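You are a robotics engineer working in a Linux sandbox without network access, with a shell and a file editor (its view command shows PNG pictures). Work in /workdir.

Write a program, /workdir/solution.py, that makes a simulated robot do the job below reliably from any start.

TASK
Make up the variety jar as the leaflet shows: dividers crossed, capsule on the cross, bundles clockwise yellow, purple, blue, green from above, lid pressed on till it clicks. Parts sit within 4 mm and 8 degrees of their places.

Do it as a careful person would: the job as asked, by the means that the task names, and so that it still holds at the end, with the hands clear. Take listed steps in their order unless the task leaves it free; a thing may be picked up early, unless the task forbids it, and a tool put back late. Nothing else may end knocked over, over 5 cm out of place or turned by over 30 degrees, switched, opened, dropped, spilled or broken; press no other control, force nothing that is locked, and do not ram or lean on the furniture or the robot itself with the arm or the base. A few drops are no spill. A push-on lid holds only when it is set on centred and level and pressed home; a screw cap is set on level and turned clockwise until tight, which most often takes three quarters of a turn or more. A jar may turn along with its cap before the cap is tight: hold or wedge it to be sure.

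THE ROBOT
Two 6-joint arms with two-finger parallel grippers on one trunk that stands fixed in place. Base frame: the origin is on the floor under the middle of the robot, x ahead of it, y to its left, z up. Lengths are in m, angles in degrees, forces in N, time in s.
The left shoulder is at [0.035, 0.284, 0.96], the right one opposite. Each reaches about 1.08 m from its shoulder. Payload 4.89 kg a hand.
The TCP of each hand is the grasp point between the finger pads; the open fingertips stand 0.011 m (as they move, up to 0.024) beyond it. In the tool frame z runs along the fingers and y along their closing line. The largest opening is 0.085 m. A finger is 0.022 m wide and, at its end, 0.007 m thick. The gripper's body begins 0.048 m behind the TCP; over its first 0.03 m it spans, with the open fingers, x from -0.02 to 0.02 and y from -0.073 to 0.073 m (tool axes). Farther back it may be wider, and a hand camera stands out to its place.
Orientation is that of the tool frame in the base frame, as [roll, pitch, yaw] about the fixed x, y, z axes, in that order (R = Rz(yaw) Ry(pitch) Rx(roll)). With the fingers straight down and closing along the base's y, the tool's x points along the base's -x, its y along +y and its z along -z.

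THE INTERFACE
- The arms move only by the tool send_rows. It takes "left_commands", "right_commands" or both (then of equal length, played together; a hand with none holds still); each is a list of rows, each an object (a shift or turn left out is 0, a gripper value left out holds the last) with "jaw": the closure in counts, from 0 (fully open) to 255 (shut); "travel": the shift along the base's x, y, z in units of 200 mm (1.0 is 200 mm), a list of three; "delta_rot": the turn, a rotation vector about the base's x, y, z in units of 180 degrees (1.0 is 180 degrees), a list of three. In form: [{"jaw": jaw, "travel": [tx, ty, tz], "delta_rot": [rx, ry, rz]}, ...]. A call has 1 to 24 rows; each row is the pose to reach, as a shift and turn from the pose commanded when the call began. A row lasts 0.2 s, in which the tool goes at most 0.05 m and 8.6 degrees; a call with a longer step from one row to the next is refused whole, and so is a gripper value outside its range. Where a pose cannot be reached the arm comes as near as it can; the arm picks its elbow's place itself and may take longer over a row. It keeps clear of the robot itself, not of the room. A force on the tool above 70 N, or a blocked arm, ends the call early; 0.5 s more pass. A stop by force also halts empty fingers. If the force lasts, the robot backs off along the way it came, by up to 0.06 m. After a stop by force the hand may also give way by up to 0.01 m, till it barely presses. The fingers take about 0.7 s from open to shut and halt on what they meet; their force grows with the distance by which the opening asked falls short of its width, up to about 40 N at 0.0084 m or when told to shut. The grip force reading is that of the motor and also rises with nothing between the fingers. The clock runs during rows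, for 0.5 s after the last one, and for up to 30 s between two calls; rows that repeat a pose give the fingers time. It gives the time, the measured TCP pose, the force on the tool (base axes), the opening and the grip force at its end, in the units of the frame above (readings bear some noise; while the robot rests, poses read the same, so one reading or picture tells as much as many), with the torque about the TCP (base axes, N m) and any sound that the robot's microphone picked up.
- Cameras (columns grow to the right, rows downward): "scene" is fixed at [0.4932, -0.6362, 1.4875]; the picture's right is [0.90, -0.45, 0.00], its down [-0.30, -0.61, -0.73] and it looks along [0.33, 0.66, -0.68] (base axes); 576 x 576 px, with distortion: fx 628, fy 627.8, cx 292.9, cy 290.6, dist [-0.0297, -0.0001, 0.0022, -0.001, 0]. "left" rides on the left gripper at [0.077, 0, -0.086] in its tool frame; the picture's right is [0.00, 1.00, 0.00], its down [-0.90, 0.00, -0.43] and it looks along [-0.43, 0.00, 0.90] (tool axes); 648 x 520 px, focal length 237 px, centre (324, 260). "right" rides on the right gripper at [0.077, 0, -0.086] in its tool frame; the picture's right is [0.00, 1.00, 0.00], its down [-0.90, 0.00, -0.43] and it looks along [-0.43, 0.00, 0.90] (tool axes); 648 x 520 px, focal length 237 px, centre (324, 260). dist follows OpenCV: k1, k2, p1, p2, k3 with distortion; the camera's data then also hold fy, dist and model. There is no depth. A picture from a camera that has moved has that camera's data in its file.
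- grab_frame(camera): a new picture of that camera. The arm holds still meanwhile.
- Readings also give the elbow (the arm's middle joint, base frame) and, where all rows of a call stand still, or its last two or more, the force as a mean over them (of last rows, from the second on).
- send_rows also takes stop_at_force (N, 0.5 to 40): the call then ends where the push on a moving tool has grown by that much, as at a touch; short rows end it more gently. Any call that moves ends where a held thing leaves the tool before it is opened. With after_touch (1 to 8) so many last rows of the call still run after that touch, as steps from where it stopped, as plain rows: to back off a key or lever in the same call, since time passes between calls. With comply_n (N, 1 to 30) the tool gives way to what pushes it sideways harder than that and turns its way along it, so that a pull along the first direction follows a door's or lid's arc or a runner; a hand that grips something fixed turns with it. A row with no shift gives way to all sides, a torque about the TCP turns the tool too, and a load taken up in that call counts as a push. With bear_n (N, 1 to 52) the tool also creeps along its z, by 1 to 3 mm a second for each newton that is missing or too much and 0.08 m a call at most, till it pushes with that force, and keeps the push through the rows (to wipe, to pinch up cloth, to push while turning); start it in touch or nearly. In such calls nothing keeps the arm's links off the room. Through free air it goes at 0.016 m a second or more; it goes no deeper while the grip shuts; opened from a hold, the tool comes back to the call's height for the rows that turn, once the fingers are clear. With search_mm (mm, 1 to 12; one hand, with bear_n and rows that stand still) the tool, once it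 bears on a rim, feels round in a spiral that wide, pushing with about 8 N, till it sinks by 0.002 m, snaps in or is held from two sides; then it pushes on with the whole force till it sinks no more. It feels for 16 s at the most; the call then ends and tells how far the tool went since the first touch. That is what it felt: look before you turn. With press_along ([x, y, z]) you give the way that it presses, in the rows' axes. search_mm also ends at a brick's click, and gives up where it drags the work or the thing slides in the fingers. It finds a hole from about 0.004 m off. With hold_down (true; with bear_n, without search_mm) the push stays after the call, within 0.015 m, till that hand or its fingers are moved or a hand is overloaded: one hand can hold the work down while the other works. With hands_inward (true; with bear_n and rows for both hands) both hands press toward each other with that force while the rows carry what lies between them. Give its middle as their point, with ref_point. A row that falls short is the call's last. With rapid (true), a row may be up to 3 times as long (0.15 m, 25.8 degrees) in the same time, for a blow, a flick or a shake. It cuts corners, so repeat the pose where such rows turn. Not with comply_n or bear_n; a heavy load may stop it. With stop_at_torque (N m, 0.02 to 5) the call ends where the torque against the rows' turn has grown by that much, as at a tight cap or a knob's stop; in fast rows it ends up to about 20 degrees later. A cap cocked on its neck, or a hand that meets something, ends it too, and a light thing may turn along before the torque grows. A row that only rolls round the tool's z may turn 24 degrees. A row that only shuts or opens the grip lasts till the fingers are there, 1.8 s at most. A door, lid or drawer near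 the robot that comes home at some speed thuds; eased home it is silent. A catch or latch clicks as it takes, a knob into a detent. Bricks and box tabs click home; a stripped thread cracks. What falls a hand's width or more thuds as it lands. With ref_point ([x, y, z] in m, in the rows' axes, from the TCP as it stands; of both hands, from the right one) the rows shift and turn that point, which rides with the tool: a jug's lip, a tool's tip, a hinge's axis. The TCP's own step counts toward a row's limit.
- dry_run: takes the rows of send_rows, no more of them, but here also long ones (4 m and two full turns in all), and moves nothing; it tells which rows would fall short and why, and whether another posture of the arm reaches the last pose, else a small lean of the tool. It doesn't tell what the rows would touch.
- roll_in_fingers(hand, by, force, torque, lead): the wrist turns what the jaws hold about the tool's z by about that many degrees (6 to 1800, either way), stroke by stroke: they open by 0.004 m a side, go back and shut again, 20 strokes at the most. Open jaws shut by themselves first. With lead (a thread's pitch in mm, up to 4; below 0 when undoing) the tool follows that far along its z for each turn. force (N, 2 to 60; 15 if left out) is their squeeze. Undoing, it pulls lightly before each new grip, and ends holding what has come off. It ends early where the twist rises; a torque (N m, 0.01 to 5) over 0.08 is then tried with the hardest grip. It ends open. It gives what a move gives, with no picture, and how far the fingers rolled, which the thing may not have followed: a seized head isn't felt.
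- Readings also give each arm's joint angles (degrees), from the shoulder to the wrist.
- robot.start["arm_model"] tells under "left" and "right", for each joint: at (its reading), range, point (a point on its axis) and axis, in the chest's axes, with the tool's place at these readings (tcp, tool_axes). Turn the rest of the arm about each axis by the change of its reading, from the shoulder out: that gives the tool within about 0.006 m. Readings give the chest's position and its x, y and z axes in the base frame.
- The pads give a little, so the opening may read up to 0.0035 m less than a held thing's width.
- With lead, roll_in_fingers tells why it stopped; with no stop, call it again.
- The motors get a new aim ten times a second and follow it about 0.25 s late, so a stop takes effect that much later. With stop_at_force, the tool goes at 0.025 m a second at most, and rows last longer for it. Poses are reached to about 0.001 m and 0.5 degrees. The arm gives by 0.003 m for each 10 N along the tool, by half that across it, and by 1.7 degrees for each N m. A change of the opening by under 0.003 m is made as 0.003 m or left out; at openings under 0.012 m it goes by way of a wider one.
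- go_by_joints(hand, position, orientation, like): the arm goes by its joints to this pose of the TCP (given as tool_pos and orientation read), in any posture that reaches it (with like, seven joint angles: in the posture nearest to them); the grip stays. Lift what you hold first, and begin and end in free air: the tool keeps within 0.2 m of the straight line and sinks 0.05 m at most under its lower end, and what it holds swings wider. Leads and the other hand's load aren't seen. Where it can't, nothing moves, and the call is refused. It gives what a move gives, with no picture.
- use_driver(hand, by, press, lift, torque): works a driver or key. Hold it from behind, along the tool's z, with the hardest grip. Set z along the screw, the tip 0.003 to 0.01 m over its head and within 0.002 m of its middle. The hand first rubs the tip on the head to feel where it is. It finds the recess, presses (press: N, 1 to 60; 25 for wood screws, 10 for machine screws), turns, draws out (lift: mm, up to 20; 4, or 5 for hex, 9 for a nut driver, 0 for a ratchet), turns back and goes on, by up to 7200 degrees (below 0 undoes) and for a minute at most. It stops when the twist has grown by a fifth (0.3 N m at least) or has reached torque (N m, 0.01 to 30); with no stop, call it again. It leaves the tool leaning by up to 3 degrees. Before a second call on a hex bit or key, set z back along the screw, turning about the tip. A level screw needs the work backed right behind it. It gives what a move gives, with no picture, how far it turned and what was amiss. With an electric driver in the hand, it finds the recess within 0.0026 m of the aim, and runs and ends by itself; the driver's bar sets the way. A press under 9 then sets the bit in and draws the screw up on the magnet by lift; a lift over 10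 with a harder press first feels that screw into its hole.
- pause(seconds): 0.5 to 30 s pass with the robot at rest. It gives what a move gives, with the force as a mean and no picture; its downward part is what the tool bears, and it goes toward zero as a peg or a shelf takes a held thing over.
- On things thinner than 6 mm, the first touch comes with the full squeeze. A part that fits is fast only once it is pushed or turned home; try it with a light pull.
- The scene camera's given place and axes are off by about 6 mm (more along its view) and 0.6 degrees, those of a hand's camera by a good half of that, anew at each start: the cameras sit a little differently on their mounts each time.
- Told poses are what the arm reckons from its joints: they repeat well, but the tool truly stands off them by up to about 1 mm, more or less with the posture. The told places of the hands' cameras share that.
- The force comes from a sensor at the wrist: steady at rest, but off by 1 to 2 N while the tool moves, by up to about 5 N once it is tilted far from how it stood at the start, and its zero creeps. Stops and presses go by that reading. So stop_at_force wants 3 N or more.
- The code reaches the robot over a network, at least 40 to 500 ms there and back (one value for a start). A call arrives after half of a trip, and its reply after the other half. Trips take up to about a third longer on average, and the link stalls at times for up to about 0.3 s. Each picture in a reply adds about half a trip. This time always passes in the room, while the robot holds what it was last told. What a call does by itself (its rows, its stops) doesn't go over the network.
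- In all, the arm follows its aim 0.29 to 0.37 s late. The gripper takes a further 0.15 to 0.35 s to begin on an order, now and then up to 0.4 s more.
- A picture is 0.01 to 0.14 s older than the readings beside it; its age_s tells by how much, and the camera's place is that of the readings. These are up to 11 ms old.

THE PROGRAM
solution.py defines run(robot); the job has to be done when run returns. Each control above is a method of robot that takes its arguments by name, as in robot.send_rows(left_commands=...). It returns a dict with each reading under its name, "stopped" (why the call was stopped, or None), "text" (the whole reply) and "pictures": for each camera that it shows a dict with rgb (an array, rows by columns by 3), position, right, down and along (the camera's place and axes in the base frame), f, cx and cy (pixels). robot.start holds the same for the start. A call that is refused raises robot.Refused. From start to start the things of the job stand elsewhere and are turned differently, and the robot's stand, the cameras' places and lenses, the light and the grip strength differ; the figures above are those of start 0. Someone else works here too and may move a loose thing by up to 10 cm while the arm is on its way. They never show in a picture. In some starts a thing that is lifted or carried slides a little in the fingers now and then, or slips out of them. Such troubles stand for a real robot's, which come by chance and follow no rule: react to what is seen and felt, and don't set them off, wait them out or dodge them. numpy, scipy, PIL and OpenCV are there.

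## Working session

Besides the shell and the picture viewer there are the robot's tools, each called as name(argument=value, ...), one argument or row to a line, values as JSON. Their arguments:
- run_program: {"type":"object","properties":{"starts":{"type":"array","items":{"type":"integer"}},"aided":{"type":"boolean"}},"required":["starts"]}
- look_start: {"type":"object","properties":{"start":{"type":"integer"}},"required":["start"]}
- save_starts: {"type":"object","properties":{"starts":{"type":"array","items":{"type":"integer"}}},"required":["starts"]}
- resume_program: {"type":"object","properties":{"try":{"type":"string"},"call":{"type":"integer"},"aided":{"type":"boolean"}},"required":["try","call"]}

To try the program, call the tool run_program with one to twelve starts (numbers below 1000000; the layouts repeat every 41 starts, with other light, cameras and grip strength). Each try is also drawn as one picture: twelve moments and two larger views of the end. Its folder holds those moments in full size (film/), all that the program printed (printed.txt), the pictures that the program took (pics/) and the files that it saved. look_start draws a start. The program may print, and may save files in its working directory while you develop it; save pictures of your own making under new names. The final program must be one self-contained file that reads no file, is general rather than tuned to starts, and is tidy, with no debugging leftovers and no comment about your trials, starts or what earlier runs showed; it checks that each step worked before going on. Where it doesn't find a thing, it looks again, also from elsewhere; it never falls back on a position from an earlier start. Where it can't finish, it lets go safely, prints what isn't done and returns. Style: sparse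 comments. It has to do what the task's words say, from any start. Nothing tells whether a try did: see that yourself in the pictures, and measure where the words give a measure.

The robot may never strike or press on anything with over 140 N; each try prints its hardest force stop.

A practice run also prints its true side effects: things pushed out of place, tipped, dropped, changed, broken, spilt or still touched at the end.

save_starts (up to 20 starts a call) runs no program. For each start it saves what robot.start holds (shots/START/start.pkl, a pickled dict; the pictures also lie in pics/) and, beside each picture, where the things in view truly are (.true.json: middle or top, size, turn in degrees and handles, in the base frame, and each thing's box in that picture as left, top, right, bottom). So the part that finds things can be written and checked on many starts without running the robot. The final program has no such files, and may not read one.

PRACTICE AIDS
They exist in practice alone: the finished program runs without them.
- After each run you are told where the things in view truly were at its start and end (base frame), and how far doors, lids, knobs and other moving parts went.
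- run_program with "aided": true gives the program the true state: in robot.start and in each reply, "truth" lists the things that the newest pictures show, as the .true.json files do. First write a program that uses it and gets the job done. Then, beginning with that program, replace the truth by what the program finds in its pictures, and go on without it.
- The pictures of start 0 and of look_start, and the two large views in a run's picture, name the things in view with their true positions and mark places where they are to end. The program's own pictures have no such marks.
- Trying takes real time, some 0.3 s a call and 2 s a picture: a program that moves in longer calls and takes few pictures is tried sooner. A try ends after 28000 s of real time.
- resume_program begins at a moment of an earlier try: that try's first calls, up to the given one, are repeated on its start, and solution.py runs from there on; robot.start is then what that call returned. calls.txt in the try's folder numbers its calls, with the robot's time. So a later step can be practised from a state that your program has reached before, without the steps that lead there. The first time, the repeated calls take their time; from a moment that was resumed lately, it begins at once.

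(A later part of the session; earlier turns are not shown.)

```bash
cd /workdir && cat src/g_job.py
```

```text
def spiral(radius, step, bias=(0.0, 0.0)):
    """Offsets within the radius, the nearest to `bias` first."""
    count = round(radius / step)
    cells = grid((-count, count + 1), (-count, count + 1), 1).reshape(-1, 2) * step
    cells = cells[np.hypot(*cells.T) < 1.01 * radius]
    return cells[np.argsort(np.hypot(*(cells - bias).T) * cells.any(1), kind="stable")]


def card_grasps(hands):
    return [Grasp(hand, 0, lean, offset, depth, 0.002) for hand in hands for lean in range(-10, 36, 5)
            for offset in (-0.008, 0, 0.008, 0.016, 0.024) for depth in (0.015, 0.024)]


class Job(Scene):
    """The leaflet's steps. Each is checked by a look into the jar before the next begins."""

    def __init__(self, robot):
        super().__init__(robot)
        self.origin, self.clicked = None, False

    def from_above(self, name, headings, hoist=0.06, slack=0.0):
        solids = [lambda p, solid=solid: solid(p) + slack for solid in self.obstacles(name)]
        tops = [self.tops[name], self.tops[name] + hoist * UP]
        return lambda grasp: ((heading, [grasp.pose(top, heading) for top in tops], solids) for heading in headings)

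    def take(self, name, plan, opening, hoist=0.06):
        """Grips the part by the plan's grasp; gives the grasp, the part's top and a picture of it in the fingers."""
        hand = plan(self.hands).hand
        self.inspect(hand)
        self.locate(name, hand)
        grasp = plan([hand])
        for rise in (hoist, grasp.depth + 0.012):
            pose = grasp.pose(self.tops[name] + rise * UP, grasp.heading)
            if rise == hoist:
                hand.travel(*pose, gap=opening)
            else:
                hand.approach(*pose, 5)
            if not self.unmoved(name, self.snap(hand, "pre_" + name)):
                raise Trouble("it has moved")
        top = self.tops[name]
        self.origin = grasp.pose(top, grasp.heading)
        if not (hand.move(*self.origin, step=0.02, stop_at_force=6) and hand.grip(grasp.width)):
            hand.open(opening)
            raise Trouble("the fingers missed it")
        view = self.snap(hand, "grip_" + name)
        self.forget(name)
        hand.shift(hoist * UP, step=0.02)
        return grasp, top, view

    def withdraw(self, hand):
        hand.move(hand.within_reach(point(hand.aim, max(0.945, hand.aim[2] + 0.02)), hand.aim_axes), step=0.015)

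    def let_go(self, hand):
        """Sets a held part back where it came from, and lifts the hand clear."""
        if hand.held:
            position, axes = self.origin
            with suppress(Trouble):
                hand.travel(position + 0.03 * UP, axes, level=1.02)
                hand.lower(position[2] - 0.002, 3)
            hand.open(hand.gap + 0.016)
        self.withdraw(hand)

    def take_card(self, name, settings):
        def plan(hands):
            headings = [wrap(self.card_yaws[name]), wrap(self.card_yaws[name] + 180)]
            return best_grasp(card_grasps(hands), 0.03, self.from_above(name, headings, 0.045), settings)
        return self.take(name, plan, 0.03, 0.045)[0] if name in self.tops else self.take_fallen(name, settings)

    def take_fallen(self, name, settings):
        """Slides a fallen divider till its top edge stands out over the table's edge or the rim, and scoops it up."""
        for _ in range(10):
            middle, axes = self.sight_fallen()
            outward = axes[:, 2] * (1 if name == FIRST else -1)
            NOTE("%.0f %.0f %.0f b%.0f t%.0f" % (*middle * 1000, bearing(outward), np.degrees(np.arccos(axes[2, 1]))))  # dev
            if abs(axes[2, 0]) < 0.1 and outward[2] > -0.1:
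                with suppress(OutOfReach):
                    return self.scoop(middle - CARD / 2 * outward, outward, settings)
            if TABLE + 0.008 < middle[2] < CROSS_TOP:
                self.nudge(middle, axes)
            else:
                self.slide(middle, bearing(outward))
        raise Trouble("it cannot be picked up")

    def scoop(self, foot, outward, settings):
        """On the table, the lower finger tips the divider up about its far edge before the fingers shut."""
        slope = np.degrees(np.arcsin(outward[2]))
        tipped = max(0, (4 if foot[2] > CROSS_TOP else 40) - slope)
        tilt, solids = turn("z", bearing(outward)) @ turn("y", 90 - slope - tipped), self.obstacles()

        def poses(grasp, heading):
            end, axes = grasp.pose(foot + (CARD - 0.0002 * tipped) * tilt @ UP, heading, tilt)
            start = end + CARD * (outward - tilt @ UP) - 0.012 * tilt[:, 0]
            return [(p, axes) for p in (start, start - 0.04 * axes[:, 2], end, point(end, 1.0))]

        grasps = [grasp for grasp in card_grasps(self.hands) if abs(grasp.offset) < 0.01]
        grasp = best_grasp(grasps, 0.04, lambda grasp: ((h, poses(grasp, h), solids) for h in (-90, 90)), settings)
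        NOTE("scoop", grasp.hand.side, grasp.heading, grasp.lean, grasp.offset, grasp.depth)  # dev
        hand, (start, behind, self.origin, _) = grasp.hand, poses(grasp, grasp.heading)
        self.use(hand)
        hand.travel(*behind, gap=0.04)
        hand.approach(*start, 5)
        hand.move(*self.origin, step=0.008)
        self.snap(hand, "scoop")  # dev
        if not hand.grip(grasp.width):
            raise Trouble("the fingers missed it")
        return grasp

    def touch_down(self, strokes):
        """Lowers the fingertips for the best stroke; gives the hand and its pose at the stroke's end.

        A stroke is a score, the fingers' gap, the fingertips' start and end, and their heading at each.
        """
        solids, options = self.obstacles(), [(-np.inf,)]
        for (score, gap, start, end, *headings), hand, lean in itertools.product(strokes, self.hands, (0, 10, 20)):
            tips = Grasp(hand, 0, lean, 0, 0, gap)
            poses = list(map(tips.pose, np.linspace(start, end, 4), np.linspace(*headings, 4)))
            score += min(merit(hand, [(p + 0.012 * UP, r)], gripper_points(gap), solids) for p, r in poses)
            options.append((score - lean / 10 - abs(sum(headings)) / 400, hand, gap, poses))
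        best = max(options, key=lambda option: option[0])
        if best[0] == -np.inf:
            raise Trouble("it lies out of reach")
        _, hand, gap, ((position, axes), *_, end) = best
        self.use(hand)
        hand.travel(position + 0.025 * UP, axes, gap=gap)
        hand.lower(position[2], 3)
        return hand, (point(end[0], hand.aim[2]), end[1])

    def slide(self, middle, yaw):
        """Presses on a flat divider, draws it toward the robot and, if there is room, turns its top edge that way."""
        swing, start = np.clip(wrap(180 - yaw), -90, 90), middle - 0.005 * UP
        if middle[2] > CROSS_TOP:
            end = point(self.jar - [0.027, 0], start[2])
        else:
            x = self.edge + (0.016 if abs(swing) < 20 else 0.06)
            ways = [np.linspace(start, [x, y, start[2]])[10:] for y in start[1] + np.arange(-0.14, 0.15, 0.02)]
            way = max(ways, key=lambda way: self.room(way).min() + self.room(way).mean() - 0.05 * np.ptp(way[:, 1]))
            if self.room(way).min() < 0.04:
                raise Trouble("it is hemmed in")
            end = way[-1]
        turning = [(5, FULL_GAP, start, end, h, h + swing) for h in wrap(yaw + np.arange(45, 360, 90))]
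        hand, end = self.touch_down(turning + [(0, 0.0, start, (start + end) / 2, h, h) for h in HEADINGS])
        hand.bear(3 * [(hand.aim, hand.aim_axes)] + hand.path(end, step=0.015)[:21], 8)
        hand.lift_off(0.02)

    def nudge(self, middle, axes):
        """Pushes a divider by its edge off what it rests on, toward the robot if it can."""
        strokes = []
        for edge in middle + CARD_OUTLINE[::8] @ axes.T:
            way = point(unit(bearing(middle - edge)), 0)
            start, end, goal = edge - 0.02 * way, edge + 0.05 * way, middle + 0.05 * way
            floor = 0.0007 + (STAND_TOP if self.room(np.linspace(start, end)).min() < 0.014 else TABLE)
            z = max(floor, edge[2] - 0.008)
            if z < edge[2] and goal[0] > self.edge + 0.05:
                score = 60 * self.room(goal[None])[0] + 200 * (edge[2] - z) - 1.5 * way[0]
                strokes += [(score, 0.0, point(start, z), point(end, z), h, h) for h in HEADINGS]
        hand, end = self.touch_down(strokes)
        NOTE("nudge %.0f" % bearing(end[0] - hand.aim))  # dev
        hand.move(*end, step=0.02, stop_at_force=6)
        hand.lift_off(0.02)

    def enter(self, hand, pose, along):
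        """Brings a divider through the jar's mouth; gives the shift along its width that this took."""
        position, axes = pose(JAR_RIM + 0.025)
        hand.travel(position, axes, level=position[2])
        self.snap(hand, "over")  # dev
        for shift in np.outer([0, 0.002, -0.002, 0.004, -0.004, 0.007, -0.007], along):
            hand.move(position + shift, axes)
            if hand.follow([(p + shift, r) for p, r in map(pose, (JAR_RIM, JAR_RIM - 0.015))], stop_at_force=3):
                return shift
            hand.shift(0.005 * UP)
        raise Trouble("it does not pass the rim")

    def first_divider(self):
        """It goes in leaning toward the robot, so that it settles that way."""
        def pose(grasp, heading, foot):
            sunk = (JAR_RIM - foot) / (JAR_RIM - JAR_FLOOR)
            tilt = turn("y", -10 + 7 * sunk)
            return grasp.pose(point(self.jar + [0.007 * sunk, 0], foot) + CARD * tilt @ UP, heading, tilt)

        def settings(grasp):
            for heading in (-90, 90):
                yield heading, [pose(grasp, heading, z) for z in (JAR_FLOOR + 0.001, 0.8, 0.85, JAR_RIM + 0.025)], \
                    [jar_wall(self.jar)]

        grasp = self.take_card(FIRST, settings)
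        hand, heading = grasp.hand, grasp.goal_heading
        shift = self.enter(hand, lambda foot: pose(grasp, heading, foot), [0, 1, 0])
        poses = [pose(grasp, heading, z) for z in np.linspace(JAR_RIM - 0.025, JAR_FLOOR + 0.001, 9)]
        hand.follow([(p + shift, r) for p, r in poses], stop_at_force=3)
        if hand.position[2] > poses[-1][0][2] + grasp.depth:
            raise Trouble("it sticks in the jar")
        hand.open(0.013)
        hand.shift(0.03 * UP, step=0.005)

    def second_divider(self):
        """Short strokes against the leaning first divider stand that up till the slots mesh."""
        def pose(grasp, foot):
            return grasp.pose(point(self.jar, foot + CARD), 0)

        def lowest(grasp):
            return JAR_FLOOR + grasp.depth + 0.006

        def settings(grasp):
            yield 0, [pose(grasp, z) for z in (lowest(grasp) - 0.003, JAR_RIM + 0.025)], [jar_wall(self.jar)]

        leans_away = fit_edge(self.inspect(self.out[0]), self.jar)[1][0] > self.jar[0]
        ahead = np.array([-0.001 if leans_away else 0.001, 0, 0])
        grasp = self.take_card(SECOND, settings)
        hand = grasp.hand
        shift = self.enter(hand, lambda foot: pose(grasp, foot), [1, 0, 0])
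        goal, axes = pose(grasp, lowest(grasp))
        goal = goal + shift
        hand.move(point(goal, pose(grasp, 0.815)[0][2]), step=0.02, stop_at_force=3)
        hand.move(point(goal - 2 * ahead, hand.aim[2]))
        log = []  # dev
        for cycle in range(32):
            hand.lower(goal[2], 3)
            log.append(round(hand.position[2] - goal[2] + lowest(grasp), 3))  # dev
            if hand.position[2] < goal[2] + 0.004:
                break
            stroke = (1, -1, -3, -3, -1, 1, 3) if cycle else (-1, 1, 3)
            hand.follow([(point(goal + k * ahead, hand.position[2] + 0.0002), axes) for k in stroke])
        else:
            NOTE("mesh", np.array(log))  # dev
            raise Trouble("the slots do not mesh")
        NOTE("mesh", len(log))  # dev
        hand.move(point(goal - 1.5 * ahead, hand.aim[2]))
        hand.open(0.013)

    def free_spot(self, near, but=None):
        cells = lift(grid((self.edge + 0.06, 0.82), (-0.4, 0.4), 0.01).reshape(-1, 2), 0.745)
        return cells[np.argmax(self.room(cells, but) - 0.1 * np.hypot(*(cells - near)[:, :2].T)), :2]

    def set_capsule_aside(self):
        """Takes it at a slant out of a cramped place and stands it in the open."""
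        spot = point(self.free_spot(self.tops["capsule"], "capsule"), TOPS["capsule"])
        solids = self.obstacles("capsule")

        def pose(grasp, heading, rise):
            return replace(grasp, roll=grasp.roll / 2).pose(spot + rise * UP, heading)

        def settings(grasp):
            for heading in range(-150, 151, 30):
                yield heading, [pose(grasp, heading, rise) for rise in (0, 0.16)], solids

        def plan(hands):
            grasps = [Grasp(hand, 0, lean, offset, 0.008, 0.018, roll) for hand in hands for lean in range(-10, 56, 5)
                      for offset in (-0.0075, 0, 0.0075) for roll in (0, 15, -15, 29, -29)]
            return best_grasp(grasps, 0.03, self.from_above("capsule", range(-175, 180, 5), slack=0.003), settings)

        grasp = self.take("capsule", plan, 0.03)[0]
        NOTE(grasp.hand.side, grasp.heading, grasp.lean, grasp.roll, grasp.offset, grasp.hand.gap)  # dev
        grasp.hand.travel(*pose(grasp, grasp.goal_heading, 0.015))
        grasp.hand.lower(grasp.hand.aim[2] - 0.022, 3)
        grasp.hand.open(0.034)
        self.withdraw(grasp.hand)
        self.tops["capsule"] = spot

    def turn_capsule(self, middle, axis):
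        """Sets a fallen capsule down in the open, as near to upright as one hold allows; gives the spot."""
        spot, solids, options = point(self.free_spot(middle), TABLE + 0.025), self.obstacles(), [(-np.inf,)]

        def holds(hand, centre, headings):
            for heading, lean in itertools.product(headings, range(-45, 46, 15)):
                axes = attitude(heading, lean)
                beyond = (0.011 * abs(axes[2, 0]) - 0.006) / axes[2, 2]
                pose = centre + (beyond - tip_length(2 * CAPSULE_RADIUS)) * axes[:, 2], axes
                score = merit(hand, [pose, (pose[0] + 0.1 * UP, axes)], gripper_points(0.04), solids)
                yield score - abs(lean) / 60 - abs(heading) / 400, lean, pose

        for hand in self.hands:
            takings = holds(hand, middle, wrap(bearing(axis) + np.arange(0, 360, 30 if axis[2] < -0.5 else 90)))
            for taking, setting in itertools.product(takings, holds(hand, spot, range(-150, 151, 30))):
                if abs(taking[1] - setting[1]) in (0, 90):
                    way = setting[2][1] @ taking[2][1].T @ axis
                    options.append((taking[0] + setting[0] + 20 * way[2] - 4 * way[0], hand, taking[2], setting[2]))
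        best = max(options, key=lambda option: option[0])
        if best[0] == -np.inf:
            raise Trouble("it lies out of reach")
        _, hand, self.origin, goal = best
        NOTE("%.0f %.0f" % tuple(middle[:2] * 1000), np.round(axis, 1), hand.side, "h%.0f" % heading_of(self.origin[1]), np.round(self.origin[1][:, 2], 1), "h%.0f" % heading_of(goal[1]), np.round(goal[1][:, 2], 1), spot[:2])  # dev
        self.use(hand)
        hand.travel(*self.origin, gap=0.04)
        if not hand.grip(2 * CAPSULE_RADIUS):
            hand.open(0.04)
            raise Trouble("the fingers missed it")
        hand.travel(*goal)
        hand.lower(goal[0][2] - 0.019, 3)
        hand.open(0.04)
        self.withdraw(hand)
        return spot[:2]

    def recover_capsule(self, views):
        """Finds the capsule however it lies, and stands it on its foot."""
        if "capsule" in self.tops:
            with suppress(Trouble):
                return self.locate("capsule", self.nearer(self.tops["capsule"]))
        spot, score = vote(views, "fallen capsule", TABLE_CELLS[self.room(TABLE_CELLS) > 0])
        NOTE("cand %.2f" % score, spot)  # dev
        for _ in range(5 if score > 0.25 else 0):
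            middle, axis = self.sight_capsule(spot)
            if axis[2] > 0.5:
                self.tops["capsule"] = point(middle, TOPS["capsule"])
                return
            spot = self.turn_capsule(middle, axis)

    def capsule(self):
        def settings(grasp):
            for heading in (-45, 0, 45):
                yield heading, [grasp.pose(point(self.jar, z), heading) for z in (0.866, 0.925)], [jar_wall(self.jar)]

        def plan(hands):
            grasps = [Grasp(hand, 0, lean, 0, 0.012, 0.018) for hand in hands for lean in range(-10, 26, 5)]
            return best_grasp(grasps, 0.036, self.from_above("capsule", range(-165, 180, 15)), settings)

        try:
            self.locate("capsule", self.nearer(self.tops["capsule"]))
            plan(self.hands)
        except OutOfReach:
            self.set_capsule_aside()
        grasp, top, view = self.take("capsule", plan, 0.032)
        hand = grasp.hand
        cross, yaw = self.needed_cross(hand)
        heading = grasp.goal_heading + wrap(grasp.heading + yaw - slit_yaw(view, top) - grasp.goal_heading, 90)
        resting = point(cross, CROSS_TOP + CAPSULE_HEIGHT)
        hand.travel(*grasp.pose(resting + 0.05 * UP, heading))
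        for twist in (0, 4, -4):
            hand.move(*grasp.pose(resting + 0.016 * UP, heading))
            view = self.snap(hand, "near_capsule")
            sights = {slide: fit_disc(view, resting + (0.016 - slide) * UP, 0.001)
                      for slide in np.arange(-0.004, 0.0111, 0.001)}
            slide = max(sights, key=lambda slide: sights[slide][0])
            heading += wrap(yaw - slit_yaw(view, point(sights[slide][1], resting[2] + 0.016 - slide)), 90)
            for offset in spiral(0.0025, 0.0011):
                position, axes = grasp.pose(resting + point(offset, slide), heading + twist)
                hand.move(position + 0.0025 * UP, axes)
                hand.sink(position[2] - CAPSULE_SLOT - 0.002, 4)
                if hand.position[2] < position[2] - 0.007:
                    NOTE("peck", twist, offset * 1000, "slide %.0f sunk %.1f" % (slide * 1000, (position[2] - hand.position[2]) * 1000))  # dev
                    hand.open(0.028)
                    self.straighten(hand)
                    return
                hand.move(position + 0.0025 * UP)
        raise Trouble("it does not slip onto the cross")

    def straighten(self, hand):
        """Turns the cross square by the capsule, round which the open fingers stand."""
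        position, axes = hand.aim, hand.aim_axes
        for _ in range(3):
            self.withdraw(hand)
            self.inside = None
            _, yaw = self.needed_cross(hand)
            if abs(yaw) < 3:
                return
            NOTE("straighten", yaw)  # dev
            hand.travel(position, axes, gap=0.028)
            if hand.grip(2 * CAPSULE_RADIUS):
                axes = turn("z", -yaw) @ axes
                hand.move(position, axes)
            hand.open(0.028)

    def needed_cross(self, hand):
        cross = self.cross(hand)
        if cross is None:
            raise Trouble("the dividers are not crossed")
        return cross

    def quarter(self, colour, hand):
        """The spot in a bundle's quarter that is as far from the dividers as from the wall."""
        cross, yaw = self.needed_cross(hand)
        outward = turn("z", yaw)[:2, :2] @ QUARTERS[colour]
        reach = JAR_INNER - BUNDLE_RADIUS - (cross - self.jar) @ outward / np.sqrt(2)
        return cross + outward * (reach + BUNDLE_RADIUS + 0.001) / (1 + np.sqrt(2))

    def bundle(self, colour):
        """The fingers do not fit into the jar beside it, so it slides down the last part of the way."""
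        def settings(grasp):
            spot = self.jar + 0.022 * np.array(QUARTERS[colour])
            for heading in range(-90, 91, 15):
                yield heading, [grasp.pose(point(spot, z), heading) for z in (0.915, 1.02)], \
                    [cylinder(self.jar, JAR_OUTER, JAR_RIM)]

        def plan(hands):
            grasps = [Grasp(hand, 0, lean, 0, 0.018, 0.0375) for hand in hands for lean in range(0, 36, 5)]
            return best_grasp(grasps, 0.06, self.from_above(colour, range(-90, 91, 15)), settings)

        spot = self.quarter(colour, plan(self.hands).hand)
        grasp = self.take(colour, plan, 0.06)[0]
        hand, outward = grasp.hand, np.array(QUARTERS[colour])
        high, axes = grasp.pose(point(spot, JAR_RIM + BUNDLE_HEIGHT + 0.022), grasp.goal_heading)
        low = grasp.pose(point(spot, JAR_RIM + 0.003 + grasp.depth + 0.011 * np.sin(np.radians(grasp.lean))), 0)[0][2]
        hand.travel(high, axes, level=high[2])
        self.snap(hand, "over")  # dev
        offset = np.zeros(2)
        for depth, bias in ((high[2] - 0.035, -0.001 * outward), (low, 0.001 * outward)):
            for step in offset + spiral(0.0045, 0.0015, bias):
                hand.move(point(high[:2] + step, hand.aim[2]))
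                if hand.lower(depth, 3):
                    if step.any(): NOTE("bundle search", round(depth, 3), step * 1000)  # dev
                    offset = step
                    break
                hand.shift(0.003 * UP)
            else:
                raise Trouble("it does not go into its quarter")
        hand.open(hand.gap + 0.001)
        hand.open(0.046)
        self.centre_bundles()

    def sight_bundle(self, colour, hand):
        """The middle of the bundle in that quarter and the shift to its place; None if it is not there."""
        goal = (self.quarter(colour, hand) + self.jar + 0.022 * np.array(QUARTERS[colour])) / 2
        score, middle = fit_crimps(self.inspect(hand), point(goal, BUNDLE_SEAT), 0.007)
        return (middle, goal - middle) if score > 0.28 else None

    def centre_bundles(self):
        for sense in (0, 1, -1, 1, -1):
            hand, self.inside = self.out[0], None
            self.withdraw(hand)
            sights = list(filter(None, (self.sight_bundle(colour, hand) for colour in QUARTERS)))
            if not any(self.walk(middle, shift, sense) for middle, shift in sights if np.linalg.norm(shift) > STRAY):
                return

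    def walk(self, middle, shift, sense):
        """Shifts a bundle in the jar: the shut fingertips press beside its middle and turn it about that spot."""
        hand, shape, options = self.nearer(middle), gripper_points(0.0), []
        solids = [jar_wall(self.jar), cylinder(self.jar, CAPSULE_RADIUS - 0.001, CAPSULE_SEAT - 0.003)]
        for lean in (0, 5, 10, 15, 20):
            touch = np.array([0.011 * (lean > 0), 0, tip_length(0.0)])
            for angle, arm, heading in itertools.product(range(0, 360, 15), (0.009, 0.012), range(-75, 76, 15)):
                way = shift @ unit(angle + 90)
                if abs(way) > 0.6 * np.linalg.norm(shift):
                    swing = np.clip(np.degrees((1.4 if lean else 1.15) * way / arm), -25, 25)
                    pivot = point(middle - arm * unit(angle), BUNDLE_SEAT)
                    turns = [attitude(heading + swing * t, lean) for t in np.linspace(0, 1, 7)]
                    poses = [(pivot - axes @ touch, axes) for axes in turns]
                    room = min(merit(hand, [pose], shape, solids) for pose in poses[::6])
                    options.append((room + (10 * abs(way) + sense * way) / np.linalg.norm(shift) + 100 * arm, poses))
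            score, poses = max(options, key=lambda option: option[0])
            if score > -np.inf:
                break
        else:
            return False
        NOTE("walk", (middle - self.jar) * 1000, shift * 1000, "%.1f" % score, lean, sense, np.round(bearing(middle - poses[0][0][:2])), np.round([heading_of(poses[k][1]) for k in (0, -1)]))  # dev
        self.use(hand)
        position, axes = poses[0]
        hand.travel(position + 0.008 * UP, axes, gap=0.0)
        if not hand.lower(position[2] - 0.004, 3):
            hand.bear(poses, 6)
        hand.lift_off(0.014)
        return True

    def lid(self):
        seat = LID_SEAT + LID_HEIGHT

        def settings(grasp):
            for heading in range(-90, 91, 15):
                yield heading, [grasp.pose(point(self.jar, z), heading) for z in (seat, 0.95)], [jar_wall(self.jar)]

        def plan(hands):
            grasps = [Grasp(hand, 0, lean, 0, 0.018, 0.0253) for hand in hands for lean in range(0, 41, 5)]
            return best_grasp(grasps, 0.05, self.from_above("lid", range(-90, 91, 15)), settings)

        grasp = self.take("lid", plan, 0.05)[0]
        NOTE("lidgrasp", grasp.hand.side, grasp.lean, grasp.heading, grasp.goal_heading)  # dev
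        hand = grasp.hand
        position, axes = grasp.pose(point(self.jar, seat), grasp.goal_heading)
        hand.travel(position + 0.038 * UP, axes)
        self.snap(hand, "over")  # dev
        for offset in spiral(0.003, 0.0015):
            hand.move(point(position[:2] + offset, hand.aim[2]))
            hand.heard = ""
            hand.lower(position[2] - 0.025, 3)
            NOTE("%.1f" % ((hand.position - position)[2] * 1000))  # dev
            for force, rows in ((19, 5), (30, 10)):
                with suppress(Trouble):
                    hand.bear(rows * [(hand.aim, hand.aim_axes)], force)
                self.clicked = "snap" in hand.heard
                if self.clicked:
                    NOTE("lid", offset * 1000, force, "%.1f" % ((hand.position - position)[2] * 1000))  # dev
                    hand.open(0.045)
                    hand.lift_off(0.035)
                    return
            NOTE("lid no", offset * 1000, "%.1f" % ((hand.position - position)[2] * 1000), hand.force)  # dev
            hand.lift_off(0.03)
        raise Trouble("it does not click home")

    def in_place(self, name, hand):
        """Whether the part shows in its place in the jar."""
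        if name == "lid":
            view = self.look(hand, point(self.jar, 1.08), tag="inside")
            top, miss = fit_upright(view, "warm", LID_OUTLINE, point(self.jar, LID_SEAT + LID_HEIGHT), 0.01)
            return self.clicked and miss < 2 and np.linalg.norm(top[:2] - self.jar) < 0.005
        view = self.inspect(hand)
        if name == FIRST:
            score, _, yaw = fit_edge(view, self.jar)
            return score > 0.13 and abs(yaw - 90) < 7
        cross = self.cross(hand)
        if cross is None:
            return False
        if name == SECOND:
            return abs(cross[1]) < 7
        if name == "capsule":
            return fit_disc(view, point(cross[0], CAPSULE_SEAT), 0.002)[0] > 0.15
        return self.sight_bundle(name, hand) is not None

    def find(self, name):
        """Looks for a part whose place is not known. A divider that is not in the stand may have fallen."""
        if name in self.tops or name in CARDS and self.locate_card(name):
            return
        views = self.survey()
        if name == "capsule":
            self.recover_capsule(views)
        if name not in self.tops and name not in CARDS:
            raise Trouble("it was not found")

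    def place(self, name, step):
        for _ in range(8):
            try:
                self.find(name)
                step()
            except Trouble as trouble:
                print(f"{name}: {trouble}")
                if isinstance(trouble, OutOfReach):
                    self.forget(name)
            with suppress(Trouble):
                hand, self.inside = self.out[0], None
                self.let_go(hand)
                if name not in self.tops and self.in_place(name, hand):
                    self.placed.append(name)
                    return
        raise Trouble("too many attempts")

    def run(self):
        steps = {FIRST: self.first_divider, SECOND: self.second_divider, "capsule": self.capsule,
                 **{colour: partial(self.bundle, colour) for colour in QUARTERS},
                 "lid": self.lid}
        try:
            self.calibrate()
            for name, step in steps.items():
                self.place(name, step)
        except Trouble as trouble:
            print(f"Stopped ({trouble}). Not done:", ", ".join(name for name in steps if name not in self.placed))
        with suppress(Trouble):
            self.use(None)


def run(robot):
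    Job(robot).run()
```

```bash
cd /workdir && cat src/f_scene.py && cat src/e4_fit.py
```

```text
HEADINGS = range(-90, 91, 30)
TABLE_CELLS = grid((0.58, 1.1), (-0.68, 0.68), 0.004).reshape(-1, 2)
TOPS = {"jar": JAR_RIM, "stand": STAND_TOP, "capsule": TABLE + CAPSULE_HEIGHT, "lid": TABLE + LID_HEIGHT,
        **dict.fromkeys(QUARTERS, BUNDLE_TOP)}
LEAST_LIKENESS = {"jar": 0.35, "stand": 0.06, "capsule": 0.03, "lid": 0.3, **dict.fromkeys(QUARTERS, 0.1)}


def measure(view, name, top):
    """The top of a round part that stands near `top`; None if it does not show there."""
    if name == "lid":
        top, miss = fit_upright(view, "warm", LID_OUTLINE, top)
        return top if miss < 1.2 else None
    score, middle = fit_disc(view, top, 0.01) if name == "capsule" else fit_crimps(view, top, 0.026)
    return point(middle, top[2]) if score > (0.09 if name == "capsule" else 0.2) else None


class Scene:
    """What is known of the table, and the looks that keep it up to date."""

    def __init__(self, robot):
        self.robot = robot
        self.hands = [Hand(robot, "left"), Hand(robot, "right")]
        self.out = list(self.hands)
        self.tops, self.card_yaws, self.placed, self.fallen = {}, {}, [], []
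        self.jar = self.holder = self.leaflet = self.stand = self.inside = None
        self.surveys = 0

    @property
    def edge(self):
        return self.jar[0] - JAR_SETBACK

    def use(self, hand):
        """Clears the table for this hand."""
        for other in self.out:
            if other is not hand:
                other.park()
        self.out = [hand] if hand else []

    def snap(self, hand, tag=""):
        reply = self.robot.grab_frame(camera=hand.side)
        SAVE(hand, reply, tag)  # dev
        return View(reply["pictures"][hand.side], hand)

    def obstacles(self, but=None):
        solids = [lambda p: np.maximum(p[:, 2] - TABLE + 0.008, self.edge - p[:, 0]),
                  cylinder(self.jar, JAR_OUTER, JAR_RIM), cylinder(self.holder, HOLDER_RADIUS, HOLDER_TOP)]
        if self.leaflet:
            solids.append(board(*self.leaflet))
        if self.stand:
            solids.append(block(*self.stand, np.array([0.06, 0.05]), STAND_TOP))
        for name, top in self.tops.items():
            if name in self.card_yaws and name != but:
                solids.append(block(top[:2], self.card_yaws[name], np.array([CARD / 2, 0.002]), top[2]))
            elif name not in (but, "stand"):
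                radius = {"lid": LID_RADIUS, "capsule": CAPSULE_RADIUS}.get(name, BUNDLE_RADIUS)
                solids.append(cylinder(top[:2], radius, top[2]))
        return solids

    def room(self, spots, but=None):
        """How far the table is free round each spot, up to a hand's width."""
        return np.min([solid(lift(spots[:, :2], TABLE)) for solid in self.obstacles(but)[1:]], 0).clip(None, 0.09)

    def look(self, hand, eye, headings=HEADINGS, leans=(0, 7, 14), tag=""):
        """Takes a picture with the camera as near to `eye` as the arm allows."""
        options, solids = [], self.obstacles()
        for back in (0, 0.04, 0.08):
            for heading, lean in itertools.product(headings, leans):
                axes = attitude(heading, lean)
                wanted = eye - axes @ CAMERA
                pose = hand.within_reach(wanted - [back, 0, 0], axes), axes
                if hand.spare(*pose) > 0 and hand.clearance(*pose, gripper_points(FULL_GAP), solids) > 0.015:
                    options.append((np.linalg.norm(pose[0] - wanted) + abs(heading) / 5000 + lean / 2000, pose))
            if options:
                if back: NOTE("BACK", tag, back)  # dev
                self.use(hand)
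                hand.travel(*min(options, key=lambda option: option[0])[1], level=0.94, gap=FULL_GAP)
                return self.snap(hand, tag)
        raise Trouble("there is no room to look at it")

    def off_jar(self, cells):
        return cells if self.jar is None else cells[np.hypot(*(cells - self.jar).T) > JAR_OUTER]

    def survey(self):
        """Looks over the whole table, each time from other places, and notes what stands where."""
        places = [((0.79, 0.42), (0.77, 0.11)), ((0.7, 0.3), (0.74, -0.03)),
                  ((0.8, 0.53), (0.81, 0.23))][self.surveys % 3]
        self.surveys += 1
        views = []
        for hand in sorted(self.hands, key=lambda hand: hand not in self.out):
            self.use(hand)
            for x, y in places:
                hand.travel(np.array([x, -y * hand.inward, 1.11]), attitude(0, 6), gap=FULL_GAP)
                views.append(self.snap(hand, "survey"))
            if hand.table_colour is None:
                hand.table_colour = np.mean([view.table_colour() for view in views[-2:]], 0)
        self.leaflet = find_leaflet(views) or self.leaflet
        for name in TOPS:
            if name not in self.placed and {"jar": self.jar, "stand": self.stand}.get(name) is None:
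                middle, score = vote(views, name, self.off_jar(TABLE_CELLS))
                self.tops.pop(name, None)
                if score > LEAST_LIKENESS[name]:
                    self.tops[name] = point(middle, TOPS[name])
        if "jar" in self.tops:
            self.jar = self.holder = self.tops.pop("jar")[:2]
        return views

    def calibrate(self):
        """Finds the jar and, from its rim, how each camera sits on its hand."""
        pending = list(self.hands)
        for _ in range(3):
            self.survey()
            for hand in pending[::-1] if self.jar is not None else ():
                views = [self.look(hand, point(self.jar - back * unit(heading), height), [heading], tag="cal")
                         for heading, back, height in ((0, 0.02, 1.14), (0, 0.09, 1.04), (80, 0.02, 1.04),
                                                       (0, 0.02, 1.04), (-80, 0.02, 1.04))]
                if found := calibrate(views, self.jar):
                    hand.mount, self.jar = found
                    self.holder = self.jar
                    pending.remove(hand)
            if not pending:
                return
            self.jar = None
        raise Trouble("the jar was not found")

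    def inspect(self, hand):
        """The view into the jar by this hand, taken anew if anything has been put in since."""
        if self.inside is None or self.inside.hand is not hand:
            for headings in (HEADINGS, (-75, 75)):
                view = self.look(hand, point(self.jar, 1.04), headings, [0], tag="inside")
                middle = fit_rim(view, self.jar)
                if middle is not None:
                    self.jar, self.inside = middle, view
                    return view
            raise Trouble("the jar's rim does not show")
        return self.inside

    def cross(self, hand):
        """The middle and the yaw of the crossed dividers; None if they are not crossed."""
        score, middle, yaw = fit_cross(self.inspect(hand), self.jar)
        return (middle, yaw) if score > 0.14 else None

    def nearer(self, place):
        return self.hands[int(place[1] < 0)]

    def locate_card(self, name, hand=None):
        for back in (0.06, 0.11, -0.06):
            middle = self.tops.get(name, self.tops.get("stand"))
            if middle is None:
                break
            heading = wrap(self.card_yaws.get(name, 90) + 90, 180)
            eye = point(middle[:2] - back * unit(heading), 1.03)
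            view = self.look(hand or self.nearer(middle), eye, [heading], tag="stand")
            cards = {key: card for key, card in standing_cards(view).items()
                     if key not in self.placed and np.linalg.norm(card[:2] - self.jar) > HOLDER_RADIUS}
            for key, card in cards.items():
                self.tops[key], self.card_yaws[key] = card[:3], card[3]
            if len(cards) == 2:
                self.stand = (cards[FIRST][:2] + cards[SECOND][:2]) / 2, cards[FIRST][3]
                self.tops["stand"] = point(self.stand[0], STAND_TOP)
            if name in cards and np.linalg.norm(self.tops[name][:2] - middle[:2]) < 0.07:
                return True
        return False

    def sight_fallen(self):
        """The middle and the axes of a divider that has fallen on its way to the jar."""
        way = self.tops.get("stand", self.jar)[:2] - self.jar
        spots = [self.jar + part * way - [back, 0] for back in (0.02, 0.11, -0.06) for part in (0.6, 0, 1.2)]
        for spot in self.fallen + spots:
            for _ in range(2):
                card = fallen_card(self.look(self.nearer(spot), point(spot - [0.04, 0], 1.08), tag="fallen"))
                if card is None:
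                    break
                self.fallen = [card[0][:2]]
                if np.linalg.norm(card[0][:2] - spot) < 0.06:
                    return card
                spot = card[0][:2]
        raise Trouble("it was not found")

    def sight_capsule(self, spot):
        """The middle of a fallen capsule and the way to its top, seen from above and from one end."""
        hand, views, aside = self.nearer(spot), [], np.zeros(2)
        for _ in range(2):
            views.append(self.look(hand, point(spot + aside, 1.025), tag="lying"))
            spot = vote(views, "fallen capsule", self.off_jar(around(spot, 0.05, 0.003)))[0]
            found = fit_capsule(views, spot)
            if found is None:
                raise Trouble("it was not found")
            aside = 0.16 * found[1][:2] * np.sign(found[1][:2] @ (hand.base[:2] - spot))
        return found

    def relocate(self, name, view):
        """Measures a round part anew, near where it stood; False if it is not to be seen."""
        top = self.tops.pop(name)
        middle, score = vote([view], name, self.off_jar(around(top[:2], 0.13, 0.004)))
        found = measure(view, name, point(middle, top[2])) if score > LEAST_LIKENESS[name] else None
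        if found is not None:
            self.tops[name] = found
        return found is not None

    def locate(self, name, hand):
        """Measures the part from close by."""
        if name in CARDS:
            if self.locate_card(name, hand):
                return
        else:
            for _ in range(3):
                top = self.tops[name]
                aside = unit(bearing(top[:2] - self.jar) + 90)
                aside *= 0.07 * np.sign(aside @ (hand.base - top)[:2]) * (name == "capsule")
                eye = point(top[:2] + aside, 1.025)
                if not self.relocate(name, self.look(hand, eye, tag="top_" + name)):
                    break
                if np.linalg.norm(self.tops[name] - top) < 0.02:
                    return
        self.forget(name)
        raise Trouble("it is not where it was")

    def forget(self, name):
        self.tops.pop(name, None)
        self.card_yaws.pop(name, None)

    def unmoved(self, name, view):
        """Whether the part still stands where it was measured."""
        top = self.tops[name]
        if name in self.card_yaws:
            edge = grid((-0.045, 0.046), (-0.003, 0.0031), 0.001) @ turn("z", -self.card_yaws[name])[:2, :2]
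            pink = view.sample(view.mask("pink"), top + lift(edge, 0.0))
            return np.nan_to_num(pink).max(1)[np.isfinite(pink).all(1)].mean() > 0.6
        if name in QUARTERS:
            seen, miss = fit_upright(view, name, BUNDLE_OUTLINE, top)
            return miss < 14 and np.linalg.norm(seen - top) < 0.012
        seen = measure(view, name, top)
        if seen is not None:
            self.tops[name] = seen
        return seen is not None and np.linalg.norm(seen - top) < 0.003


BUNDLE_OUTLINE = rings((0.018, -0.096), (0.018, -0.025), (0.0135, -0.007), count=24)
LID_OUTLINE = rings((0.051, -LID_HEIGHT), (LID_RADIUS, 0.012 - LID_HEIGHT), count=60)
CAPSULE_OUTLINE = rings((CAPSULE_RADIUS, -CAPSULE_HEIGHT / 2), (CAPSULE_RADIUS, CAPSULE_HEIGHT / 2), count=16)
FAN = circle(72)
CARD_OUTLINE = np.insert(0.069 * circle(180), 1, 0, axis=1).clip(-CARD / 2, CARD / 2)


def patch_reach(view, tint, points, margin):
    """How far the tint reaches in each direction of the picture, within a margin round the points."""
    zoom, pixels = 3, view.pixels(points)
    low = np.clip(pixels.min(0) - margin - 2, 0, None).astype(int)
    high = np.clip(pixels.max(0) + margin + 3, 0, None).astype(int)
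    window = np.nan_to_num(view.mask(tint)[low[1]:high[1], low[0]:high[0]])
    if min(window.shape) < 3:
        return None
    window = cv2.resize(window, None, fx=zoom, fy=zoom) > 0.5
    gate = np.zeros(window.shape, np.uint8)
    hull = cv2.convexHull(((pixels - low + 0.5) * zoom).astype(np.int32))
    cv2.fillConvexPoly(gate, hull, 1)
    cv2.polylines(gate, [hull], True, 1, int(2 * margin * zoom))
    count, labels, stats, _ = cv2.connectedComponentsWithStats(gate * window)
    areas = stats[1:, cv2.CC_STAT_AREA]
    if count < 2 or areas.max() < 8 * zoom ** 2:
        return None
    kept = np.r_[False, areas > 4 * zoom ** 2][labels].astype(np.uint8)
    edge = (cv2.convexHull(cv2.findNonZero(kept))[:, 0] + 0.5) / zoom - 0.5 + low
    return (edge @ FAN.T).max(0)


def fit_outline(views, tint, shape, start, spread, margins):
    """Fits the outline of the convex `shape(x)` to the tint's patch; gives x and the mean miss in pixels."""
    start, x = np.array(start, float), np.full(len(start) + 1, 0.05)

    def misses(x):
        points = shape(start + x[:-1] * spread)
        return np.concatenate([((view.pixels(points) @ FAN.T).max(0) + x[-1] - reach)[shown] / 0.6
                               for view, reach, shown in sights] + [2 * x])

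    for margin in margins:
        points, sights = shape(start + x[:-1] * spread), []
        for view in views:
            reach, pixels = patch_reach(view, tint, points, margin), view.pixels(points)
            if reach is None:
                continue
            beyond = pixels[(pixels @ FAN.T).argmax(0)] + 2 * FAN
            shown = np.isfinite(map_coordinates(view.blind, beyond.T[::-1], order=1, cval=np.nan))
            shown &= reach < (pixels @ FAN.T).max(0) + margin - 0.7
            if shown.sum() >= 18:
                sights.append((view, reach, shown))
        if not sights:
            return start, np.inf
        limit = np.r_[np.full(len(start), 4), 1]
        fit = least_squares(misses, x, bounds=(-limit, limit), loss="soft_l1")
        x = fit.x
    return start + x[:-1] * spread, 0.6 * abs(fit.fun[:-len(x)]).mean()


def fit_upright(view, tint, outline, top, rise=0.0002):
    """Where the top of an upright round part is, and the miss; its height may be off by `rise`."""
    return fit_outline([view], tint, lambda x: x + outline, top, np.array([0.01, 0.01, rise]), (10, 4, 2.5))


def card_axes(x):
    """Across, through and up a standing card with the yaw x[3] and the lean x[4]."""
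    return turn("z", x[3]) @ turn("x", x[4])


def card_points(top, axes, across, down):
    return top + np.outer(across, axes[:, 0]) - np.outer(down, axes[:, 2])


def fit_card(views, card):
    def shape(x):
        down = np.repeat([0, CARD_TOP - STAND_TOP + 0.002], 2)
        face = card_points(x[:3], card_axes(x), np.array([-1, 1, -1, 1]) * CARD / 2, down)
        return np.vstack([face + side * point(0.001 * unit(x[3] + 90), 0) for side in (-1, 1)])
    return fit_outline(views, "pink", shape, card, np.array([0.01, 0.01, 0.0002, 10, 1.5]), (14, 6, 3))


def ridge(distance):
    return (1 - distance ** 2) * np.exp(-distance ** 2 / 2)


def match(view, image, middle, reach, size, step, patterns):
    """Slides patterns over the picture, laid flat at the height of `middle`; gives the best score, place and label.

    `patterns(offsets, blur)` yields labels and kernels.
    """
    inner, outer = round(size / step), round((size + reach) / step)
    cells = middle[:2] + grid((-outer, outer + 1), (-outer, outer + 1), 1) * step
    flat = view.sample(image, lift(cells, middle[2]))
    nearest = distance_transform_edt(np.isnan(flat), return_distances=False, return_indices=True)
    filling = gaussian_filter(np.nan_to_num(flat[tuple(nearest)]), 0.003 / step)
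    flat = np.where(np.isnan(flat), filling, flat).astype(np.float32)
    blur, best = 0.7 * (view.eye[2] - middle[2]) / view.matrix[0, 0], (-1.0, None, None)
    for label, kernel in patterns(grid((-inner, inner + 1), (-inner, inner + 1), 1) * step, blur):
        kernel = kernel - abs(kernel) * kernel.sum() / abs(kernel).sum()
        score = cv2.matchTemplate(flat, (2 * kernel / abs(kernel).sum()).astype(np.float32), cv2.TM_CCORR)
        if score.max() > best[0]:
            best = score.max(), cells[inner:-inner, inner:-inner].reshape(-1, 2)[score.argmax()], label
    return best


def fit_crimps(view, top, reach):
    """The score and the middle of the pentagon that a bundle's five crimped ends form."""
    def pentagons(offsets, blur):
        for phase in range(0, 72, 6):
            along = (offsets @ turn("z", phase)[:2, :2] @ circle(5).T).max(-1)
            yield phase, ridge((along - 0.012) / (blur + 0.0005)) * (np.linalg.norm(offsets, axis=-1) < 1.13 * along)
    return match(view, np.log(view.rgb.min(2) + 12), top, reach, 0.02, 0.0003, pentagons)[:2]


def fit_disc(view, top, reach):
    """The score and the middle of the white disc on the capsule."""
    def disc(offsets, blur):
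        distance = (np.linalg.norm(offsets, axis=-1) - 0.0066) / (blur + 0.0003)
        yield None, distance * np.exp(-distance ** 2 / 2)
    red, blue = view.rgb[..., 0], view.rgb[..., 2]
    return match(view, (red - blue) / (red + blue + 20), top, reach, 0.01, 0.0001, disc)[:2]


def fit_cross(view, jar):
    """The score, the middle and the yaw of the crossed dividers' top edges."""
    def crosses(offsets, blur):
        for yaw in np.arange(-14, 14.1, 1.0):
            distances = abs(offsets @ turn("z", yaw)[:2, :2])
            yield yaw, ridge(distances.min(-1) / (blur + 0.0005)) * (abs(distances.max(-1) - 0.03) < 0.017)
    return match(view, np.log(view.rgb[..., ::2].sum(2) + 20), point(jar, CROSS_TOP), 0.007, 0.05, 0.0003, crosses)


def fit_edge(view, jar):
    """The score, the middle and the yaw of the top edge of a lone divider in the jar."""
    def edges(offsets, blur):
        for yaw in range(0, 180, 2):
            along, across = abs(offsets @ turn("z", yaw)[:2, :2]).transpose(2, 0, 1)
            ends = (along < 0.003) | (along > 0.051)
            yield yaw, ridge(across / (blur + 0.0005)) * np.where(ends, -1, 1) * (along < 0.055)
    return match(view, np.log(view.rgb[..., ::2].sum(2) + 20), point(jar, 0.849), 0.03, 0.055, 0.0005, edges)


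def patches(view, mask, z):
    """The middle, the yaw and the sides of each large patch of the mask, laid flat at the height."""
    _, labels, stats, _ = cv2.connectedComponentsWithStats(mask.astype(np.uint8))
    for label in 1 + np.flatnonzero(stats[1:, cv2.CC_STAT_AREA] > 120):
        cells = view.ground(np.argwhere(labels == label)[:, ::-1], z)
        middle, sides, yaw = cv2.minAreaRect(cells.astype(np.float32) * 1000)
        yield np.array(middle) / 1000, yaw + 90 * (sides[1] > sides[0]), np.sort(sides) / 1000


def share(view, tint, points):
    return np.nan_to_num(view.sample(view.mask(tint), points)).mean()


def slot_contrast(view, top, axes, low, high):
    """How much the card's middle differs from its face, between these distances from its top edge."""
    across, down = np.meshgrid(np.linspace(-0.009, 0.009, 19), np.linspace(low, high, 6))
    spots = card_points(top, axes, across.ravel(), down.ravel()).reshape(6, 19, 3)
    profile = np.array([view.sample(np.log(view.rgb[..., k] + 8), spots).mean(0) for k in range(3)]).T
    return np.linalg.norm(profile[7:12] - np.r_[profile[:3], profile[-3:]].mean(0), axis=1).max()


def standing_cards(view):
    """The dividers that stand in the wooden stand and show a face, by name."""
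    cards = {}
    for middle, yaw, sides in patches(view, view.mask("pink") > 0.5, 0.83):
        if not 0.075 < sides[1] < 0.15:
            continue
        card, miss = fit_card([view], np.r_[middle, CARD_TOP, yaw, 0])
        pose = card[:3], card_axes(card)
        face = card_points(*pose, *grid((-0.045, 0.046), (0.005, 0.07), 0.01).reshape(-1, 2).T)
        beside = [lift(card[:2] + grid((-0.04, 0.041), (y, y + 0.003), 0.004) @ turn("z", -card[3])[:2, :2], STAND_TOP)
                  for y in (-0.012, 0.012)]
        if (miss < 2 and share(view, "pink", face) > 0.8 and max(share(view, "warm", p) for p in beside) > 0.7
                and 0.025 < abs((view.eye - card[:3])[:2] @ unit(card[3] + 90)) < 0.17):
            slot_up = slot_contrast(view, *pose, 0, 0.02) > 0.65 * slot_contrast(view, *pose, 0.055, 0.072)
            cards[FIRST if slot_up else SECOND] = card
    return cards


def fallen_card(view):
    """The middle and the axes, slot up, of a divider that lies on its face; None if none shows."""
    def axes(x, spin=0):
        return turn("x", x[3]) @ turn("y", x[4]) @ turn("z", x[5] + spin) @ turn("x", 90)

    def outline(x, scale=1.0):
        return x[:3] + scale * CARD_OUTLINE @ axes(x).T

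    faces = cv2.morphologyEx((view.mask("pink") > 0.5).astype(np.uint8), cv2.MORPH_CLOSE, np.ones((5, 5)))
    faces = cv2.morphologyEx(faces, cv2.MORPH_OPEN, cv2.getStructuringElement(cv2.MORPH_ELLIPSE, (35, 35)))
    best, best_score = None, 0.65
    for (middle, yaw, sides), tilt in itertools.product(patches(view, faces, TABLE), 20 * circle(5)):
        start = view.eye + (point(middle, TABLE) - view.eye) * min(1, CARD / sides[1])
        x, miss = fit_outline([view], "pink", outline, np.r_[start, tilt, yaw], np.repeat([0.02, 20], 3), (12, 6, 3))
        score = share(view, "pink", outline(x, 0.95)) - share(view, "pink", outline(x, 1.05)) - miss / 10
        if score > best_score and axes(x)[2, 1] > 0.45 and outline(x)[:, 2].min() > TABLE - 0.012:
            best, best_score = x, score
    if best is None:
        return None
    return best[:3], max((axes(best, spin) for spin in range(0, 360, 90)),
                         key=lambda a: slot_contrast(view, best[:3] + CARD / 2 * a[:, 2], a, 0.005, 0.045))


def fit_capsule(views, near):
    """The middle of a capsule that lies or stands there, and the way to its white end; None if it does not show."""
    def axes(x):
        return turn("z", x[3]) @ turn("y", x[4])

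    starts = [[*near, TABLE + CAPSULE_HEIGHT / 2, 0, 0]] + [[*near, TABLE + CAPSULE_RADIUS, a, 90] for a in (0, 60, 120)]
    x, miss = min((fit_outline(views, "orange", lambda x: x[:3] + CAPSULE_OUTLINE @ axes(x).T, start,
                               np.array([0.01, 0.01, 0.001, 30, 0.1]), (16, 5, 2.5)) for start in starts),
                  key=lambda fit: fit[1])
    end = np.sign(axes(x)[:, 2] @ (views[-1].eye - x[:3]))
    face = x[:3] + rings((0.002, end * CAPSULE_HEIGHT / 2)) @ axes(x).T
    NOTE("fitc %.2f %.2f" % (miss, share(views[-1], "orange", face)))  # dev
    return (x[:3], end * axes(x)[:, 2] * (1 if share(views[-1], "orange", face) < 0.5 else -1)) if miss < 1.2 else None


def slit_yaw(view, top):
    """The yaw of the slits in the capsule's foot."""
    foot = top - CAPSULE_HEIGHT * UP
    facing, angles = bearing(view.eye - foot), np.arange(-64, 65.0)
    wall = np.array([lift(CAPSULE_RADIUS * unit(facing + angles).T, z) for z in (0.003, 0.0045, 0.006)])
    red = np.nan_to_num(view.sample(view.rgb[..., 0] - view.rgb[..., 1], foot + wall)).mean(0)
    gaps = 1 - red / maximum_filter1d(red, 41).clip(1)
    yaws = np.arange(-45, 45, 0.5)
    weights = np.exp(-(wrap(angles - yaws[:, None], 90) / 8) ** 2) * np.cos(np.radians(angles))
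    return facing + yaws[(weights @ gaps / weights.sum(1)).argmax()]
```

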